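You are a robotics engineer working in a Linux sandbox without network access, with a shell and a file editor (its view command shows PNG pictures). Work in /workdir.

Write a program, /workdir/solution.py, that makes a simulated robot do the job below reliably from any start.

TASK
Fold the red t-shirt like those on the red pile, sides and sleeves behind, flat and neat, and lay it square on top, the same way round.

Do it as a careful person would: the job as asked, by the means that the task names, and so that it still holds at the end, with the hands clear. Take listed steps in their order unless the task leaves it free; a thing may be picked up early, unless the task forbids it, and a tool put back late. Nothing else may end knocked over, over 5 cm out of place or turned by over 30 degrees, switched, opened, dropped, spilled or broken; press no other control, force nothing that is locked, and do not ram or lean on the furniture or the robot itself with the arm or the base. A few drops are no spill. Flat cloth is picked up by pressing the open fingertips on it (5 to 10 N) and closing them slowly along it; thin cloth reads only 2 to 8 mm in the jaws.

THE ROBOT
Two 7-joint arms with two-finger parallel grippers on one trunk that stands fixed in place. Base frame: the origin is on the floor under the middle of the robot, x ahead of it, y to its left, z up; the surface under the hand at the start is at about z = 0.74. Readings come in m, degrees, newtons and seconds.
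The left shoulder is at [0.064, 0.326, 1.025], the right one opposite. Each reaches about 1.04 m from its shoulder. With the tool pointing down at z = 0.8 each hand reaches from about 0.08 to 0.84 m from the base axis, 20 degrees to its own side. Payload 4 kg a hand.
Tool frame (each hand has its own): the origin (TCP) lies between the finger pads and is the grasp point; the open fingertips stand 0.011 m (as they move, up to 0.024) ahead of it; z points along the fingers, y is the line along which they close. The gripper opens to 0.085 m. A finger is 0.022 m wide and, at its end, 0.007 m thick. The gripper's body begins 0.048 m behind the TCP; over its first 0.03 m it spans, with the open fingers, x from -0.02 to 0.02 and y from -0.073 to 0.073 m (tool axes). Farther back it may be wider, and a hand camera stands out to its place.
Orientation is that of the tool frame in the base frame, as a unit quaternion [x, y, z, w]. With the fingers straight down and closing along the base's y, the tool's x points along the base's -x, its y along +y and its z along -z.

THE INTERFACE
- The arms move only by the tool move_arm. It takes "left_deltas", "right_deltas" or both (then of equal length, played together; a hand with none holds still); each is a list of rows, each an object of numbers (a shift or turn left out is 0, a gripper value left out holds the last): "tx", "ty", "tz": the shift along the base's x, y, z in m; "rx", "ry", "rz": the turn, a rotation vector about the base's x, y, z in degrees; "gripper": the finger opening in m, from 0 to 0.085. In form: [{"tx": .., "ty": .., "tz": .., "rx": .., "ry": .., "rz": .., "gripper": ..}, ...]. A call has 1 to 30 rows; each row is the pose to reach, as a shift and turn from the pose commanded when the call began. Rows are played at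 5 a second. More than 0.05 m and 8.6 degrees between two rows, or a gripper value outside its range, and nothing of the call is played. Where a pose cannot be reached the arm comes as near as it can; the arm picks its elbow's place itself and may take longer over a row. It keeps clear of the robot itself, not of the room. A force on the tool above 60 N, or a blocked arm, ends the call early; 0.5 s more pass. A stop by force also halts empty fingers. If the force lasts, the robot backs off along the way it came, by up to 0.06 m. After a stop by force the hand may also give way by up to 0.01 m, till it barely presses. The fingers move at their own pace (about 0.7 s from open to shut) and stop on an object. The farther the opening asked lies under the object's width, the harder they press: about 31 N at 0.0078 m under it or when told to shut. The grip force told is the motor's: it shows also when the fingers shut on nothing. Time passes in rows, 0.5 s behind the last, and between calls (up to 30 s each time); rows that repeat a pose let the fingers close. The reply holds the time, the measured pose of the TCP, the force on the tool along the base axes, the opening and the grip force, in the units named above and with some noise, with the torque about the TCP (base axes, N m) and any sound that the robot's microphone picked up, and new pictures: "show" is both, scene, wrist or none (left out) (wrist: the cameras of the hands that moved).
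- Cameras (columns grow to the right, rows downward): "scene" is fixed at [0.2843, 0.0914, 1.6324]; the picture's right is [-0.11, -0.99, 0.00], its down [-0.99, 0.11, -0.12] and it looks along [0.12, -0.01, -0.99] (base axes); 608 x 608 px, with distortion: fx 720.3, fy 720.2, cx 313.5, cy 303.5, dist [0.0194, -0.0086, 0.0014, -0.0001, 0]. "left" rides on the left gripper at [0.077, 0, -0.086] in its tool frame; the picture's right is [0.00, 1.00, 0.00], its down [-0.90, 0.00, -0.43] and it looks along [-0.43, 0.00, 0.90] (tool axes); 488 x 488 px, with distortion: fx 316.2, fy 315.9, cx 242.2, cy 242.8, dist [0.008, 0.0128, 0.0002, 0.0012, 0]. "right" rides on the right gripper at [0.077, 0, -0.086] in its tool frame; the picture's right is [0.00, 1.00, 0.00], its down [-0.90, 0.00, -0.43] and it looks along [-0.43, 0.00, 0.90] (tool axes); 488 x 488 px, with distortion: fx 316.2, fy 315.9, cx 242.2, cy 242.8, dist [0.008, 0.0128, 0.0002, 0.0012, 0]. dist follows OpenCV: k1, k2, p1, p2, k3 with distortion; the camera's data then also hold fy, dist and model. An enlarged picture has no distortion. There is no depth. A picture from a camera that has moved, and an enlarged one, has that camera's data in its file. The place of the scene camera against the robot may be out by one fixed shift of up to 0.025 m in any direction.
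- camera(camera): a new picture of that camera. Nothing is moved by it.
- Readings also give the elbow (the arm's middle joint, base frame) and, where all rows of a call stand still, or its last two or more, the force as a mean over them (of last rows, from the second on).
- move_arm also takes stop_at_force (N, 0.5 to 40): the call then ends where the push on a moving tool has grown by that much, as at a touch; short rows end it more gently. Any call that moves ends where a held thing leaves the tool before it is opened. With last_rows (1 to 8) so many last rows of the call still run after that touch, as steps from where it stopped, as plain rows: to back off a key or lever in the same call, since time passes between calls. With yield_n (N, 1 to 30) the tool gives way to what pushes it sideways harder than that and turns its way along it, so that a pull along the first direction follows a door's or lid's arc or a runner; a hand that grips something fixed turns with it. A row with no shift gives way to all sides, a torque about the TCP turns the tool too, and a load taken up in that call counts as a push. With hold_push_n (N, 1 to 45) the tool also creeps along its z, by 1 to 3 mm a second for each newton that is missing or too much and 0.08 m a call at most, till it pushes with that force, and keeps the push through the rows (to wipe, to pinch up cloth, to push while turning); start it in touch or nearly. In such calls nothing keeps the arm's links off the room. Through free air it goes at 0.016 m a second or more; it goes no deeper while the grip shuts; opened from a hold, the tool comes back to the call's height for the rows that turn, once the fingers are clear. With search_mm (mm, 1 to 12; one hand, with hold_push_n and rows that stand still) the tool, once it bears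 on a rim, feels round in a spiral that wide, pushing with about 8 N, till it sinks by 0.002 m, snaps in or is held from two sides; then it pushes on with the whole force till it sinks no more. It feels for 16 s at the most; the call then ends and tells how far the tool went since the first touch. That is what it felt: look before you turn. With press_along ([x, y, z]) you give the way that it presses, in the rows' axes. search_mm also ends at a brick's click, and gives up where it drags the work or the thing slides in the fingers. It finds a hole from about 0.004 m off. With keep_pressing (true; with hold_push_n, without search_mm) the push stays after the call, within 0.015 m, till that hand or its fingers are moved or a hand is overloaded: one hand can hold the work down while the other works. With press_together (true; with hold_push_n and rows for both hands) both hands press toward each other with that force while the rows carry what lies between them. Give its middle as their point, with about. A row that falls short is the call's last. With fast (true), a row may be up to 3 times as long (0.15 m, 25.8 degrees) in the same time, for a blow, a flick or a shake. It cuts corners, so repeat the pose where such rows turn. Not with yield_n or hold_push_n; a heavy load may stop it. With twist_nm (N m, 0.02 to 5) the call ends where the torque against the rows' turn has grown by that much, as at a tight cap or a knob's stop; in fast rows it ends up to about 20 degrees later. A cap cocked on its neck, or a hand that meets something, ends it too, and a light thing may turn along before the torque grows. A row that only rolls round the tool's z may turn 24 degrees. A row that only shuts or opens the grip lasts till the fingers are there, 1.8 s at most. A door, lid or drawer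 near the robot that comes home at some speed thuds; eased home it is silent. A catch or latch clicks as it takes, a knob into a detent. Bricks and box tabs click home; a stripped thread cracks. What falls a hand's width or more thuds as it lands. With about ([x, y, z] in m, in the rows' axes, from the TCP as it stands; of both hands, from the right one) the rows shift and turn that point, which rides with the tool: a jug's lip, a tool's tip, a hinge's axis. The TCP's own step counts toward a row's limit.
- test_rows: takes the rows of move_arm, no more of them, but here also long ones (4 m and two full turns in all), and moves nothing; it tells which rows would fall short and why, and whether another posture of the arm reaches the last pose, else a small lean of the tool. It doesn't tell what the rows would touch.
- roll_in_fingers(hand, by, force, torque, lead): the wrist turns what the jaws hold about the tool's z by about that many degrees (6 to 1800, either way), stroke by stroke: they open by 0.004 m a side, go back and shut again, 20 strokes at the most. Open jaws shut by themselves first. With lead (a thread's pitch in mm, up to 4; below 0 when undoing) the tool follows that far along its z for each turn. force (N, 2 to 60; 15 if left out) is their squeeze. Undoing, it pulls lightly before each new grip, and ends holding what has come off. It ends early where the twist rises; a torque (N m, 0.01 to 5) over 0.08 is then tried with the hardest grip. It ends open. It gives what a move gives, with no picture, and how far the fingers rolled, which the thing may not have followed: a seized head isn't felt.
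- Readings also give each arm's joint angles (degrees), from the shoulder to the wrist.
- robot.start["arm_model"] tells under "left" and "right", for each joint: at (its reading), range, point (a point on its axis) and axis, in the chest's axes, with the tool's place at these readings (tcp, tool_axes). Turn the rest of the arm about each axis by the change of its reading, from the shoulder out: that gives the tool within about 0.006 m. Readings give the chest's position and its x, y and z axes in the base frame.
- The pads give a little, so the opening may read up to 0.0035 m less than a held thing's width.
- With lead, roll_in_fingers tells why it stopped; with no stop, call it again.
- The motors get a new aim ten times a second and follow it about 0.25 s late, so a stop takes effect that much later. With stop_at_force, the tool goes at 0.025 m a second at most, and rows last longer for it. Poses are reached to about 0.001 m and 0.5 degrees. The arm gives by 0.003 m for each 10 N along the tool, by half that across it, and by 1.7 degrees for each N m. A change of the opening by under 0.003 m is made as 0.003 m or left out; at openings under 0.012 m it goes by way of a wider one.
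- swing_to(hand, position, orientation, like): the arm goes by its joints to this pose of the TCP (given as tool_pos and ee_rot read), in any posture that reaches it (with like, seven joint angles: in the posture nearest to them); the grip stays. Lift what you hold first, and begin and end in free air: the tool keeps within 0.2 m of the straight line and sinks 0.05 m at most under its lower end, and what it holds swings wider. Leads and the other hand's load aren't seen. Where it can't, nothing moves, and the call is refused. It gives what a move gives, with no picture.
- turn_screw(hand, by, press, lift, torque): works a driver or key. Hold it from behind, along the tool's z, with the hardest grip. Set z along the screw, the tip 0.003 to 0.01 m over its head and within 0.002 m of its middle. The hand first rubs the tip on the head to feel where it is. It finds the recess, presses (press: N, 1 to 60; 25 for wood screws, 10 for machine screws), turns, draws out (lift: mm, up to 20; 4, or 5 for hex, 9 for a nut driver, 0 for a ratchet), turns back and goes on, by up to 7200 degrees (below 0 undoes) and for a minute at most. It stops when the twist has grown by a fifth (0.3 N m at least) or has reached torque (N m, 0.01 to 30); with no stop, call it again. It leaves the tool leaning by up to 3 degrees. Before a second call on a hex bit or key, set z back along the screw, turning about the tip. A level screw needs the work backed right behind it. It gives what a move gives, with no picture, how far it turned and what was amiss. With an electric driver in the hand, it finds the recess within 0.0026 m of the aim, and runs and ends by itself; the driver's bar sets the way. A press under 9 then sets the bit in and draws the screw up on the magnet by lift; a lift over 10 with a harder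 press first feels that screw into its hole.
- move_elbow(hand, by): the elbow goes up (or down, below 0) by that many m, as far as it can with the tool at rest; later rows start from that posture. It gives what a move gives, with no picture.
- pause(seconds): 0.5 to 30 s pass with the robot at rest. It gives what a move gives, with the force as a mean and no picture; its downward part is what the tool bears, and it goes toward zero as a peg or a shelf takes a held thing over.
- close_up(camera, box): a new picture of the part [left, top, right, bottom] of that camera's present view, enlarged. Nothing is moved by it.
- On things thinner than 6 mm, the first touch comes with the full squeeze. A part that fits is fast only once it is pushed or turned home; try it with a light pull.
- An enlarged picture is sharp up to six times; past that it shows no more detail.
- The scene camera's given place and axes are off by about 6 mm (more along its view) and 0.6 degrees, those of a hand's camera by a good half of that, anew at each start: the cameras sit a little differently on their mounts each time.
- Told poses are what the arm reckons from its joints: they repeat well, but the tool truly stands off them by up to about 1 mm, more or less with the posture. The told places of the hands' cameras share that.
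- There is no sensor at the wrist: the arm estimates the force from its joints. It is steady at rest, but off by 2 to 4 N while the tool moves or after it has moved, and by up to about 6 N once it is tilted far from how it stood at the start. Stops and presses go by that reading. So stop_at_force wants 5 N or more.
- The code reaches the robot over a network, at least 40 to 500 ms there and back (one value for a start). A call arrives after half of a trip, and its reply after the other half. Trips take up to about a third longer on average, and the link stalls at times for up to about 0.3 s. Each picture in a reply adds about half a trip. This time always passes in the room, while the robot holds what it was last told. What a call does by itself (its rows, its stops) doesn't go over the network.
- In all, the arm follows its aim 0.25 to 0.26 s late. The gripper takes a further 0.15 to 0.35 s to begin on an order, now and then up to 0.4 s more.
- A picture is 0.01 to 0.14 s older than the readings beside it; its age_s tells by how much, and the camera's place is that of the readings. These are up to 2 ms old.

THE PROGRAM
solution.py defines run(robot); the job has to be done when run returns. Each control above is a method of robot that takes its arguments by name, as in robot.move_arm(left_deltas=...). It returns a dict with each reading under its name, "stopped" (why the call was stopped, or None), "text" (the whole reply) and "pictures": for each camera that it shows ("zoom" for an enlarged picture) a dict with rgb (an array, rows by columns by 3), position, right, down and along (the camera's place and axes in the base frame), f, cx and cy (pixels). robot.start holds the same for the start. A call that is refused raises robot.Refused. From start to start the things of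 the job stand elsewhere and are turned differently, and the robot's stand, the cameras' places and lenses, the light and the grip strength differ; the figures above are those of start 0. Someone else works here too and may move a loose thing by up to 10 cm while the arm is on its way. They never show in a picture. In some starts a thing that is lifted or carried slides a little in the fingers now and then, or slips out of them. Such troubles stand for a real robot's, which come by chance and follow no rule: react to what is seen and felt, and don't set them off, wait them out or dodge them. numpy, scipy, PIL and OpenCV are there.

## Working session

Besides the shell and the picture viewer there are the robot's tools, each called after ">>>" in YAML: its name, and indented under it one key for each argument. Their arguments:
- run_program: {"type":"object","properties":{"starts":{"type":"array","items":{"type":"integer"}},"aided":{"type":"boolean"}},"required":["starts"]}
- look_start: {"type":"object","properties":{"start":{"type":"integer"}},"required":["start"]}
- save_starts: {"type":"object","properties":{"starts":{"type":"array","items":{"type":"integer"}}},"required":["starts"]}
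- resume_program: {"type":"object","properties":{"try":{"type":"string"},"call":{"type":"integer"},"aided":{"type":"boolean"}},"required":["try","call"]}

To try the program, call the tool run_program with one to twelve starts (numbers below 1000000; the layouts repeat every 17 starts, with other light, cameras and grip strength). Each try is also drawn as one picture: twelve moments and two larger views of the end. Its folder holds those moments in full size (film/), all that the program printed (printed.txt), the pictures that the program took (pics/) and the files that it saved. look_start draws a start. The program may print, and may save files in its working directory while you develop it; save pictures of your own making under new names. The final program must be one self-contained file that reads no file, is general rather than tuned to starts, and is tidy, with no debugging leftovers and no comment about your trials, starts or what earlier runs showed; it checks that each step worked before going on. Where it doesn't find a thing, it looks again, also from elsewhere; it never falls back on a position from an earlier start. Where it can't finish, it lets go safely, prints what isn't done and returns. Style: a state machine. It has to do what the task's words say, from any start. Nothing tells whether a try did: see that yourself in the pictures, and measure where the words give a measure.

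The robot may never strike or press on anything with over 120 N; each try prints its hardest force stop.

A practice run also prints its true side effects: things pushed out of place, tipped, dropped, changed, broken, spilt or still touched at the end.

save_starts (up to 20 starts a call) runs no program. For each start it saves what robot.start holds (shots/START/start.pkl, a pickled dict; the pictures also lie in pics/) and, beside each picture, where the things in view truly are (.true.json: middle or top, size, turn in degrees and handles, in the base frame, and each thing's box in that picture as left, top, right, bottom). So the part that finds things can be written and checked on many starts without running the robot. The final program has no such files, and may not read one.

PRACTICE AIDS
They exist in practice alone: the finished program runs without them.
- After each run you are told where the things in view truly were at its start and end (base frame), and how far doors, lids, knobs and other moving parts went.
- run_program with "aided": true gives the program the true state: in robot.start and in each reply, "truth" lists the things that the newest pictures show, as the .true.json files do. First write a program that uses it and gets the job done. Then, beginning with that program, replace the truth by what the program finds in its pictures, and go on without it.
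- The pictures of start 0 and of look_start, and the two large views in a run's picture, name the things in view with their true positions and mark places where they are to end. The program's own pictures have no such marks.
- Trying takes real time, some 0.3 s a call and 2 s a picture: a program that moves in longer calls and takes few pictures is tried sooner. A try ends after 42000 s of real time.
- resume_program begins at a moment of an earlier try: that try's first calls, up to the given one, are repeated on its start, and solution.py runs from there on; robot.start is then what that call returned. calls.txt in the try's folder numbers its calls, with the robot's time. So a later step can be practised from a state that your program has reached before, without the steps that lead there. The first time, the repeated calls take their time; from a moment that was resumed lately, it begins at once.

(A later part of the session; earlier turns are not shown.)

```bash
cd /workdir; cat src/e_job.py; cat dev/wrap.py dev/cfg_main.py dev/build.sh
```

```text
# ---------------------------------------------------------------- the job

class Job(Bench):
    """The states of the job; each one does its step and names the next."""

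    def __init__(self, robot):
        super().__init__(robot)
        self.first = None
        self.by_corner = False
        self.laid = None
        self.way = -1
        self.fresh = True

    def survey(self):
        arms = self.arms
        sides = {"left": 0.36, "right": -0.36}
        for hand, y in sides.items():
            arms.swing(hand, Pose((0.4, y, 1.3), yaw=180, lean=20))
        pictures = []
        for x, lean in ((0.38, 12), (0.62, 35)):
            self.go({h: Pose((x, y, 1.3), 180, OPEN, lean) for h, y in sides.items()}, show="wrist")
            pictures += arms.pictures(HANDS)
        further = [("right", (0.4, -0.8)), ("right", (0.75, -0.7)), ("right", (0.2, -0.8)), ("left", (0.5, 0.0))]
        for _ in range(7):
            view = TopView(pictures, self.level, cell=0.004)
            blobs = view.blobs()
            cut = [blob.centre for blob in blobs[:2] if not blob.whole]
            if len(blobs) >= 2 and not cut:
                pile, shirt = sorted(blobs[:2], key=lambda blob: fit_packet(blob).misfit)
                self.table, left_seen = find_table(view, shirt.centre)
                if left_seen:
                    self.pile = fit_packet(pile)
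                    self.measure_pile()
                    self.spot = shirt.centre
                    return self.take_corner
                if self.table:
                    cut = [self.table.point(-0.05, 0.3)]
            if not cut and not further:
                break
            hand, place = ("left" if cut[0][1] > 0 else "right", cut[0]) if cut else further.pop(0)
            pictures += self.look({hand: np.array(place)})
        raise GiveUp("the table, the shirt and the pile were not all found")

    def measure_pile(self):
        pictures = self.look({"right": self.pile.centre}, height=0.45, left=self.aside("left"))
        view = TopView(pictures, self.level + 0.03, self.pile.centre - 0.36, self.pile.centre + 0.36, 0.002)
        blobs = view.blobs(self.table)
        if not blobs:
            raise Setback("the pile is not where it was")
        blob = min(blobs, key=lambda blob: norm(blob.centre - self.pile.centre))
        self.pile = self.home = fit_packet(blob)
        self.print_area = blob.print_area
        self.pile_mark = self.mark_of(self.pile, pictures, 0.039)

    def mark_of(self, packet, pictures, height, place=(-0.02, 0.0)):
        """Where the print on top of this packet is, in the packet's axes, and how it is turned."""
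        near = packet.point(*place)
        blobs = TopView(pictures, self.level + height, near - 0.3, near + 0.3, 0.002).blobs(self.table)
        mark = blobs[0].mark(near) if blobs else None
        if mark is None:
            raise Setback("the print is not in view")
        return np.array(packet.local(mark[0])), wrap(mark[1] - heading(packet.side), 180)

    def track_pile(self, height):
        """Finds the pile anew by the print on its top."""
        pictures = self.look({"right": self.pile.centre}, height=0.45, left=self.aside("left"))
        place, slant = self.pile_mark
        now, turn = self.mark_of(self.pile, pictures, height, place)
        turned = self.pile.moved(0, turn - slant)
        self.pile = turned.moved(self.pile.point(*now) - turned.point(*place))
        self.note("pile", self.pile.centre.round(3), round(heading(self.pile.up) - 90, 1))

    def take_corner(self):
        """One hand takes the corner that stands out most from the crumpled shirt."""
        hand = "left" if self.beyond("left", self.spot, 0.86) == 0 else "right"
        pictures = self.look({hand: self.spot}, height=0.42, **{other(hand): self.aside(other(hand))})
        heap = self.cloth(pictures, self.spot, height=0.006, cell=0.002)
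        hidden = heap.view.sample(heap.view.grow(heap.view.seen, -0.015), heap.outline) < 0.5
        tip = heap.sharpest(5 * np.maximum(self.beyond(hand, heap.outline, 0.82) - 0.08, 0) + hidden
                            + (self.table.margin(heap.outline) < 0.01) + (self.pile.distance(heap.outline) < 0.04))
        self.pinch({hand: heap.grip_for(tip, 0.032)}, opening=0.032, thick=0.008)
        self.first, self.by_corner, self.fresh = hand, self.fresh, False
        return self.take_opposite

    def take_opposite(self):
        """Hangs the shirt from one hand and lays out its lower end; the other hand takes the tip."""
        first, second = self.first, other(self.first)
        plans, tails = [], self.places()
        for angle in range(-45, 46, 15):
            way = toward(heading(self.table.along) + angle) * (-1 if first == "left" else 1)
            cost = (3 * self.beyond(first, tails, 0.76) + 3 * self.beyond(second, tails + 0.12 * way, 0.6)
                    + 3 * self.beyond(first, tails + 0.54 * way, 0.8) + 4 * np.maximum(0.14 - self.room(tails), 0)
                    + 4 * np.maximum(0.05 - self.room(tails + 0.54 * way), 0)
                    + 0.1 * norm(tails + 0.2 * way - [0.45, 0]) + 0.002 * abs(angle))
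            plans.append((cost.min(), tails[cost.argmin()], way))
        _, tail, way = min(plans, key=lambda plan: plan[0])
        self.spot = tail + 0.2 * way
        self.go({first: [self.arms.pose[first].raised(0.1 * (self.arms.pos(first)[2] < self.level + 0.3)),
                         self.carrying(first, tail, 0.83, -way)]}, step=[0.05, 0.09], rest=2)
        self.go({first: self.carrying(first, tail + 0.54 * way, 0.3, -way)}, step=0.06)
        guess = tail + 0.1 * way
        strip = self.cloth(self.look({second: guess}, height=0.33), guess, reach=0.3)
        self.pinch_tip(second, strip.tip(-way)[0], -way)
        if self.by_corner:
            self.way = -1
            return self.lay_diagonal
        self.release([first])
        self.go({first: self.aside(first)})
        self.first, self.by_corner = second, True
        return self.take_opposite

    def lay_diagonal(self):
        """Held by opposite corners and laid down, the shirt shows its collar and one whole side."""
        self.hang_and_lay(self.way, 0.68, 0.56, reach=0.76, drop=0.07)
        self.laid = "diagonal"
        return self.inspect

    def overview(self, backs=(0.16, -0.16), height=0.003):
        """The whole shirt, from several places above it."""
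        pictures = []
        for _ in range(3):
            for back in backs:
                middle = self.spot + back * self.table.back
                pictures += self.look({"left": middle - 0.2 * self.table.along,
                                       "right": middle + 0.2 * self.table.along}, 0.48)
            shirt = self.cloth(pictures, self.spot, reach=0.65, height=height)
            self.spot = shirt.centre
            if shirt.whole:
                break
        return shirt

    def sides(self, shirt):
        sides = find_sides(shirt) if shirt.area > 0.12 else []
        return [side for side in sides if side.doubt < (0.014 if side.foot else 0.0108)]

    def inspect(self):
        """Looks how the shirt lies, and takes it by what lies open."""
        shirt = self.overview()
        sides = self.sides(shirt)
        face_up = shirt.print_area > 0.0005 or self.laid == "side"
        if self.laid == "diagonal" and self.way < 0 and not (sides and face_up):
            tips = [shirt.tip(way) for way in (-self.table.along, self.table.along)]
            self.pinch({hand: (tip + 0.02 * inward, inward) for hand, (tip, inward, _) in zip(HANDS, tips)}, 0.04, thick=0.004)
            self.way = 1
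            return self.lay_diagonal
        if not sides:
            return self.take_corner
        side = min(sides, key=lambda side: side.doubt + 0.001 * side.top.out @ self.table.back + 0.002 * (not side.foot))
        if side.foot and shirt.print_area > 0.6 * self.print_area:
            ends = self.half_line(shirt, side)
            if ends:
                self.take_half_line(ends, side.top.up)
                return self.fold_in_half
        top = side.top
        shoulder = shirt.edge(top.point((self.shoulder, 0.56)), top.up) - 0.024 * top.up
        hem = side.corner + 0.02 * unit(shirt.points[norm(shirt.points - side.corner) < 0.04].mean(0) - side.corner)
        left, right = sorted((hem, shoulder), key=heading, reverse=True)
        self.pinch({"left": (left, right - left), "right": (right, left - right)}, self.opening)
        self.way = np.sign(top.out @ left_of(right - left)) * (1 if face_up else -1)
        self.laid = "side"
        return self.lay_by_side

    def lay_by_side(self):
        """Held by the shoulder and the hem's corner of one side, the shirt is laid flat, face up."""
        self.hang_and_lay(self.way, self.hold, 0.6)
        return self.inspect

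    def half_line(self, shirt, side):
        """Where the line of the cross fold meets the shirt's two edges; None unless the shirt lies flat."""
        top, foot = side.top, side.foot
        near = shirt.outline[norm(shirt.outline - top.point((-Pattern.HEM[0], 0))) < 0.12]
        if not len(near):
            return None
        corner = near[np.argmax(near @ (-0.7 * top.out - top.up))]
        from_top = [top.point((sign * 0.25, self.half)) for sign in (1, -1)]
        from_hem = [foot.point((0.25, self.half)), corner + self.half * unit(from_top[1] - corner)]
        ends = [shirt.edge((a + b) / 2 - 0.08 * way, way) for a, b, way in zip(from_top, from_hem, (top.out, -top.out))]
        slack = [(b - a) @ top.up for a, b in zip(from_top, from_hem)]
        widths = norm(ends[0] - ends[1]), norm(corner - foot.point(Pattern.HEM))
        self.note("half line", np.round(slack, 3), np.round(widths, 3))
        return ends if max(np.abs(slack)) < 0.05 and min(widths) > 0.42 else None

    def working_place(self):
        """The nearest place to which the pile can be slid so that both hands reach all over it."""
        places = [self.home.moved(shift * unit(-self.table.along - inward * self.table.back))
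                  for shift in (0, *np.arange(0.05, 0.6, 0.01)) for inward in (0, 0.1, 0.2)]

        def cost(pile):
            spare = min(self.arms["left"].spare(self.above(pile.point(0.11, side), height))
                        for side, height in ((-0.03, 0.45), (-0.15, 0.34)))
            return (10 * max(0.015 - spare, 0) + norm(pile.centre - self.home.centre)
                    + 10 * max(0.04 - self.table.margin(pile.corners()).min(), 0) * (pile is not places[0])
                    + 10 * max(0.29 - self.arms["right"].radius(pile.point(-0.15, 0.14)), 0))
        return min(places, key=cost)

    def plan_half(self, side):
        """Where to lay the shirt folded in half: a frame at the middle of the fold that looks to the
        collar. The left hand holds the shirt's left edge if `side` is 1, its right edge if -1."""
        pile = self.working_place()
        origins = self.places()
        plans = []
        for angle in range(-40, 131, 5):
            frames = Frame(origins, toward(heading(self.table.back) + angle))
            cost = 0.0
            for up, radius, weight in ((0, 0.85, 1), (0.33, 0.88, 2)):
                left, right = frames.point(-0.23 * side, up), frames.point(0.23 * side, up)
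                cost += weight * (self.beyond("left", left, radius) + self.beyond("right", right, radius) + self.crossing(left, right))
            left, right = frames.point(-0.14, 0.3), frames.point(-0.14, 0.02)
            cost += 2 * (self.beyond("left", left, 0.7) + self.beyond("right", right, 0.7)) + self.crossing(left, right)
            for along, up, clear, weight in ((0.25, 0, 0.03, 3), (0.25, 0.33, 0.03, 3), (-0.25, 0, 0.03, 3), (-0.25, 0.33, 0.03, 3),
                                             (-0.14, 0.36, 0.04, 3), (0, 0, 0.04, 3), (0.36, 0.2, 0.02, 1), (0.25, 0.15, 0.03, 3)):
                xy = frames.point(along, up)
                cost += weight * np.maximum(clear - np.minimum(self.table.margin(xy), pile.distance(xy)), 0)
            cost += 3 * np.maximum(0.25 - (pile.centre - frames.point(0, 0.18)) @ self.table.along, 0)
            cost += 0.02 * norm(frames.point(0, 0.18) - self.spot) + 0.0001 * abs(angle - 45 * (1 - side))
            plans.append((cost.min(), Frame(origins[cost.argmin()], frames.back)))
        self.note("half plan", round(min(plan[0] for plan in plans), 3))
        return min(plans, key=lambda plan: plan[0])[1]

    def take_half_line(self, ends, up):
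        right, left = sorted(ends, key=lambda xy: xy @ self.table.back + 0.5 * heading(xy) / 180)
        along = unit(right - left)
        side = np.sign(left_of(along) @ up)
        self.piece = self.plan_half(side)
        self.turn = wrap(heading(side * self.piece.along) + 90) - wrap(heading(along) + 90)
        places = {"left": (left + 0.02 * along, along), "right": (right - 0.02 * along, -along)}
        self.pinch(places, self.opening, yaws={
            hand: self.turning_yaw(hand, xy, [self.piece.point(sign * side * 0.23, up) for up in (0.33, 0)], inward, self.turn)
            for (hand, (xy, inward)), sign in zip(places.items(), (-1, 1))})

    def climb(self, goal, height, stretch):
        """Stations that lift what both hands hold off the table, turn it and take it to this place."""
        left, right = (self.arms.pose[hand].pos[:2] for hand in HANDS)
        middle, span = (left + right) / 2, self.span() + stretch
        steps = ((0, 0, 0.2), (0.12, 0.06, 0.55), (0.35, 0.3, 0.9), (0.6, 0.55, 1), (0.8, 0.8, 1), (1, 1, 1))
        return [self.abreast(middle + way * (goal - middle), toward(heading(right - left) + share * self.turn), span, lift * height)
                for way, share, lift in steps]

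    def fold_in_half(self):
        """Lifts the shirt by the line of its cross fold and lays it down with the collar's half on top."""
        piece = self.piece
        self.laid = None
        self.spot = piece.point(0, 0.18)
        self.go(self.through(*self.climb(piece.point(0, 0.34), 0.43, self.stretch)), step=0.06, rest=2)
        along, span = unit(self.arms.pose["right"].pos - self.arms.pose["left"].pos)[:2], self.span()
        self.go(self.through(*(self.abreast(piece.point(0, up), along, span - slack, height) for up, height, slack in
                               ((0.31, 0.35, 0), (0.04, 0.06, 0), (0, 0.035, self.stretch)))), step=0.05)
        self.release(HANDS)
        return self.fetch_pile

    def measure_half(self):
        """The shirt folded in half: its outline, and the packet that its side folds will make."""
        shirt = self.overview(backs=(0.06, -0.1), height=0.006)
        mark = shirt.mark(self.piece.point(0, 0.16))
        if mark is None:
            raise Setback("the shirt folded in half does not show its print")
        up = self.piece.back
        across = np.linspace(-0.17, 0.17, 9)
        for _ in range(2):
            fold = np.array([shirt.edge(mark[0] + side * left_of(up) - 0.08 * up, -up) for side in across])
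            slope, foot = np.polyfit(across, fold, 1)
            up = -left_of(unit(slope))
        bow = norm(fold - foot - across[:, None] * slope).max()
        top = Pattern(mark[0] - Pattern.PRINT * up, heading(up), 1).refined(shirt, Pattern.COLLAR)
        neck = top.point((0, Pattern.NECK[1]))
        self.note("half", round(heading(up)), bow.round(3), top.misfit(shirt, Pattern.COLLAR).round(4), np.round([(neck - foot) @ up, (neck - foot) @ left_of(up)], 3),
                  np.round([(shirt.edge(top.point((side, 0.55)), up) - foot) @ up for side in (0.2, 0.14, 0.07, -0.07, -0.14, -0.2)], 3),
                  np.round([norm(shirt.edge(foot + 0.04 * up, way) - foot - 0.04 * up) for way in (left_of(up), -left_of(up))], 3))
        if top.misfit(shirt, Pattern.COLLAR) > 0.006:
            neck = foot + 0.36 * up
        return shirt, Packet((neck + foot) / 2, unit(neck - foot), self.width, norm(neck - foot))

    def fetch_pile(self):
        """Slides the pile to where both hands reach over it, if they do not where it stands."""
        self.measure_half()
        goal = self.working_place().centre
        self.track_pile(0.039)
        if norm(goal - self.pile.centre) > 0.04:
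            self.slide_pile(goal, 0)
            self.track_pile(0.039)
        return self.take_side_line

    def take_side_line(self):
        """Takes both ends of the line of the left side's fold, with all the layers at the collar's end."""
        shirt, packet = self.measure_half()
        up, line = packet.up, packet.point(0, self.fold)
        top, bottom = shirt.edge(line, up), shirt.edge(line, -up)
        self.turn = wrap(heading(self.pile.up) - heading(up))
        sweeps, openings, insets = self.variant
        places = {"left": (top - insets[0] * up, -up), "right": (bottom + insets[1] * up, up)}
        self.pinch(places, dict(zip(HANDS, openings)), thick=0.006, sweeps=sweeps, yaws={
            hand: self.turning_yaw(hand, xy, [self.pile.point(sign * 0.14, side) for side in (-0.14, 0.14)],
                                   left_of(way) if hand in sweeps else way, self.turn)
            for (hand, (xy, way)), sign in zip(places.items(), (1, -1))})
        self.offset = packet.local((self.arms.pos("left") + self.arms.pos("right")) / 2)[0]
        self.sweeps = sweeps
        return self.lay_on_pile

    def lay_on_pile(self):
        """The shirt hangs from its left fold. Its lower end is laid on the pile to the right and the
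        rest back over it to the left, so that both sides end up behind."""
        pile = self.pile
        self.go(self.through(*self.climb(pile.point(self.offset, 0.2), 0.55, 0.008)), step=0.06, rest=2)
        span = self.span()

        def poses(side, height, slack=0):
            both = self.abreast(pile.point(self.offset, side), -pile.up, span - slack, 0.04 + height)
            return {hand: pose.raised(0.012 * (hand in self.sweeps) * min(height / 0.1, 1)) for hand, pose in both.items()}
        self.go(self.through(poses(0.08, 0.49), poses(-0.03, 0.405), poses(-0.145, 0.295)), step=0.04)
        self.go(self.through(poses(0.01, 0.135), poses(0.1, 0.065), poses(0.135, 0.042, 0.008)), step=0.035)
        self.release(HANDS, 0.045)
        return self.check_packet

    def check_packet(self):
        pile = self.pile
        pictures = self.look({"right": pile.centre}, height=0.45, left=self.aside("left"))
        self.keep(pictures, pile.centre)
        for xy in (pile.point(0.1, -0.1), pile.point(-0.1, 0.05)):
            self.look({"right": xy}, height=0.3)
        self.pile_mark = self.mark_of(pile, pictures, 0.06)
        self.note("packet", self.pile_mark[0].round(3), round(self.pile_mark[1], 1))
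        return self.return_pile

    def return_pile(self):
        """Slides the pile back to where it stood."""
        if norm(self.home.centre - self.pile.centre) > 0.025:
            self.slide_pile(self.home.centre, 25)
            self.track_pile(0.06)
        return None

    def recover(self, state, setback):
        """The state from which to go on after a setback."""
        arms = self.arms
        if isinstance(setback, Missed):
            return state
        holding = [hand for hand in HANDS if arms.holds(hand)]
        self.laid = None
        if len(holding) == 1 and not isinstance(setback, Stuck):
            self.first, self.by_corner = holding[0], self.by_corner and state == self.take_opposite
            free = other(self.first)
            self.go({free: [arms.pose[free].raised(0.08).but(grip=OPEN), self.aside(free)]})
            return self.take_opposite
        self.release(HANDS)
        if isinstance(setback, Stuck):
            for hand in HANDS:
                arms.swing(hand, self.aside(hand))
        return self.inspect


# ================= development wrapper
import pickle, time, traceback, os
class Tap:
    def __init__(s,robot,n=0):
        s.r=robot; s.start=robot.start; s.Refused=robot.Refused; s.n=n; s.t0=time.time(); s.f=open('log.txt','a'); s.truth=[]; s.last=robot.start; s.job=None
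    def log(s,*a): print(*a,file=s.f,flush=True)
    def __getattr__(s,name):
        f=getattr(s.r,name)
        def call(**kw):
            extra=False
            if name=='move_arm' and kw.get('show','none')=='none' and min(s.last['left_width'],s.last['right_width'])<0.02 and FILM: kw['show']='both'
            try: rep=f(**kw)
            except s.Refused as e: s.log('REFUSED',name,e); raise
            s.n+=1
            if 'left_width' in rep: s.last=rep
            r=s.last; rows=len(kw.get('left_deltas') or kw.get('right_deltas') or [])
            hs=[h for h in HANDS if h+'_deltas' in kw or kw.get('hand')==h]
            s.log(f"{s.n} {rep.get('time_s',0):.1f}s/{time.time()-s.t0:.0f} {name[:4]}{rows}{'F' if 'stop_at_force' in kw else ''}",*[f"{h[0]}{np.round(r[h+'_tool_pos'],4).tolist()} w{r[h+'_width']*1000:.1f} F{r[h+'_contact_force']} g{r[h+'_grip_force']:.0f} J{np.round(r[h+'_joint angles']).astype(int).tolist()}".replace(', ',',') for h in hs],(rep.get('stopped') or '')[:70],*[l[:150] for l in rep.get('text','').split('\n') if 'reach' in l or 'short' in l or 'sound' in l])
            if 'truth' in rep and rep.get('pictures'):
                t=rep['truth']; t=t['things'] if isinstance(t,dict) else t
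                s.truth.append((s.n,t))
                for x in t:
                    if x['name']=='red t-shirt': s.log('      T',f"neck{x['neck']} own{x['own_corners']} top{x['top_z']} open{x['lies_open']}".replace(', ',','))
            return rep
        return call
def snapshot(job,state,n):
    d={k:v for k,v in vars(job).items() if k!='arms'}
    a={k:v for k,v in vars(job.arms).items() if k!='robot'}
    def enc(v):
        if isinstance(v,(Pose,Arm,Frame,Packet,Pattern)): return ('@',type(v).__name__,{k:enc(x) for k,x in vars(v).items()})
        if isinstance(v,dict): return {k:enc(x) for k,x in v.items() if k not in('pictures','truth')}
        if isinstance(v,(Blob,TopView)) or callable(v): return None
        return v
    pickle.dump((enc(d),enc(a),state,n),open(f'state_{n:03d}_{state}.pkl','wb'))
def restore(job,path,tap):
    def dec(v):
        if isinstance(v,tuple) and len(v)==3 and isinstance(v[0],str) and v[0]=='@':
            o=object.__new__(globals()[v[1]]); vars(o).update({k:dec(x) for k,x in v[2].items()}); return o
        if isinstance(v,dict): return {k:dec(x) for k,x in v.items()}
        return v
    d,a,state,n=pickle.load(open(path,'rb'))
    vars(job).update(dec(d)); vars(job.arms).update(dec(a)); tap.n=n
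    return state
def dump_view(view,name,marks=(),blob=None):
    im=np.clip(np.dstack([view.grey*(1-view.red*.9),view.grey*(1-view.red*.9),view.grey*(1+2.2*view.red)])*1.15,0,255).astype(np.uint8)
    if blob is not None:
        ij=np.round((blob.outline-view.low)/view.cell).astype(int); im[ij[::3,0],ij[::3,1]]=(255,255,0)
    for m in marks:
        i,j=np.round((np.asarray(m)-view.low)/view.cell).astype(int); cv2.circle(im,(int(j),int(i)),2,(0,255,0),-1)
    cv2.imwrite(name,im[::-1,::-1])
def run(robot):
    tap=Tap(robot)
    if RESUME:
        tap.start=pickle.load(open('/workdir/shots/0/start.pkl','rb'))
    job=Job(tap); state='survey'
    if RESUME: state=restore(job,RESUME,tap); state=RESUME_STATE or state
    k=int(os.getcwd().split('start')[-1].split('_')[0]) if 'start' in os.getcwd() else 0
    configure(job,k)
    cloth=job.cloth
    def cloth2(pictures,near,*a,**kw):
        pickle.dump((pictures,near,a,kw),open(f'look_{tap.n:03d}.pkl','wb'))
        b=cloth(pictures,near,*a,**kw); return b
    job.cloth=cloth2
    pinch=job.pinch
    def pinch2(places,*a,**kw):
        tap.log('   pinch',{h:(np.round(p[0],3).tolist(),round(heading(p[1]))) for h,p in places.items()},kw); return pinch(places,*a,**kw)
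    tension=job.tension
    def tension2():
        t=tension(); tap.log('   tension',round(t,1),'span',round(norm(job.arms.pos('left')-job.arms.pos('right')),3)); return t
    job.tension=tension2
    sides=job.sides
    def sides2(shirt):
        out=sides(shirt); al=find_sides(shirt)
        tap.log('   sides',[(round(1000*float(x.doubt),1),bool(x.foot),round(heading(x.top.up)),round(heading(x.top.out))) for x in al[:3]],'print',round(shirt.print_area,4),'area',round(shirt.area,3))
        return out
    job.sides=sides2
    job.note=lambda *a: tap.log('  ',*a)
    job.keep=lambda pics,c: pickle.dump((pics,c,(),{'height':0.05}),open(f'look_{tap.n:03d}.pkl','wb'))
    lane=job.plan_lane
    def lane2(*a):
        l,t=lane(*a); tap.log('   lane',a,l.corner.round(3),round(heading(l.back)),'travel',round(t,2)); return l,t
    job.plan_lane=lane2
    job.pinch=pinch2
    try:
        count={}
        while state and state!=STOP_AT:
            count[state]=count.get(state,0)+1
            if count[state]>LIMIT.get(state,3): print('too often',state); break
            if tap.last.get('time_s',0)>TMAX and state in('take_corner','take_opposite','lay_diagonal','lay_by_side'): print('too late',state); break
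            if state in SPECIAL: SPECIAL[state](job,tap); break
            tap.log('==',state); snapshot(job,state,tap.n)
            try: nxt=getattr(job,state)()
            except Setback as e:
                tap.log('SETBACK',e); print('setback in',state,e)
                if not RECOVER or (state in LATE and not isinstance(e,Missed)): break
                nxt=job.recover(getattr(job,state),e)
            if state=='survey': tap.log('table',job.table.corner.round(3),round(heading(job.table.back),1),round(job.table.depth,3),'pile',job.pile.centre.round(3),round(heading(job.pile.up)-90,1),round(job.pile.width,3),round(job.pile.length,3),'print',round(job.print_area,4))
            state=nxt and nxt.__name__
        if state: snapshot(job,state,tap.n)
    except Exception as e:
        tap.log(traceback.format_exc()); print('error in',state,repr(e)[:100])
    pickle.dump(tap.truth,open('truth.pkl','wb'))
RESUME=None; RESUME_STATE=None; STOP_AT=None; RECOVER=True; TMAX=118; LATE=('fetch_pile','take_side_line','lay_on_pile','check_packet','return_pile'); FILM=True; SPECIAL={}
LIMIT={'take_corner':2,'lay_by_side':3,'inspect':6,'take_opposite':4,'lay_on_pile':1}
def configure(job,k):
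    job.fold=0.139; job.width=0.278; job.stretch=0.015; job.hold=0.62; job.half=0.334; job.shoulder=0.2
    job.pace=0.055; job.opening=0.05
    job.variant=((('left',),(0.055,0.05),(0.016,0.022)) if k not in(5,3,9,11,8,13) else
                 (('left','right'),(0.055,0.05),(0.016,0.013)) if k in(5,3,9) else ((),(0.075,0.05),(0.026,0.022)))
#!/bin/sh
cd /workdir; cat src/[a-e]*.py dev/wrap.py dev/cfg.py > solution.py; python3 -m py_compile solution.py; rm -rf __pycache__
```

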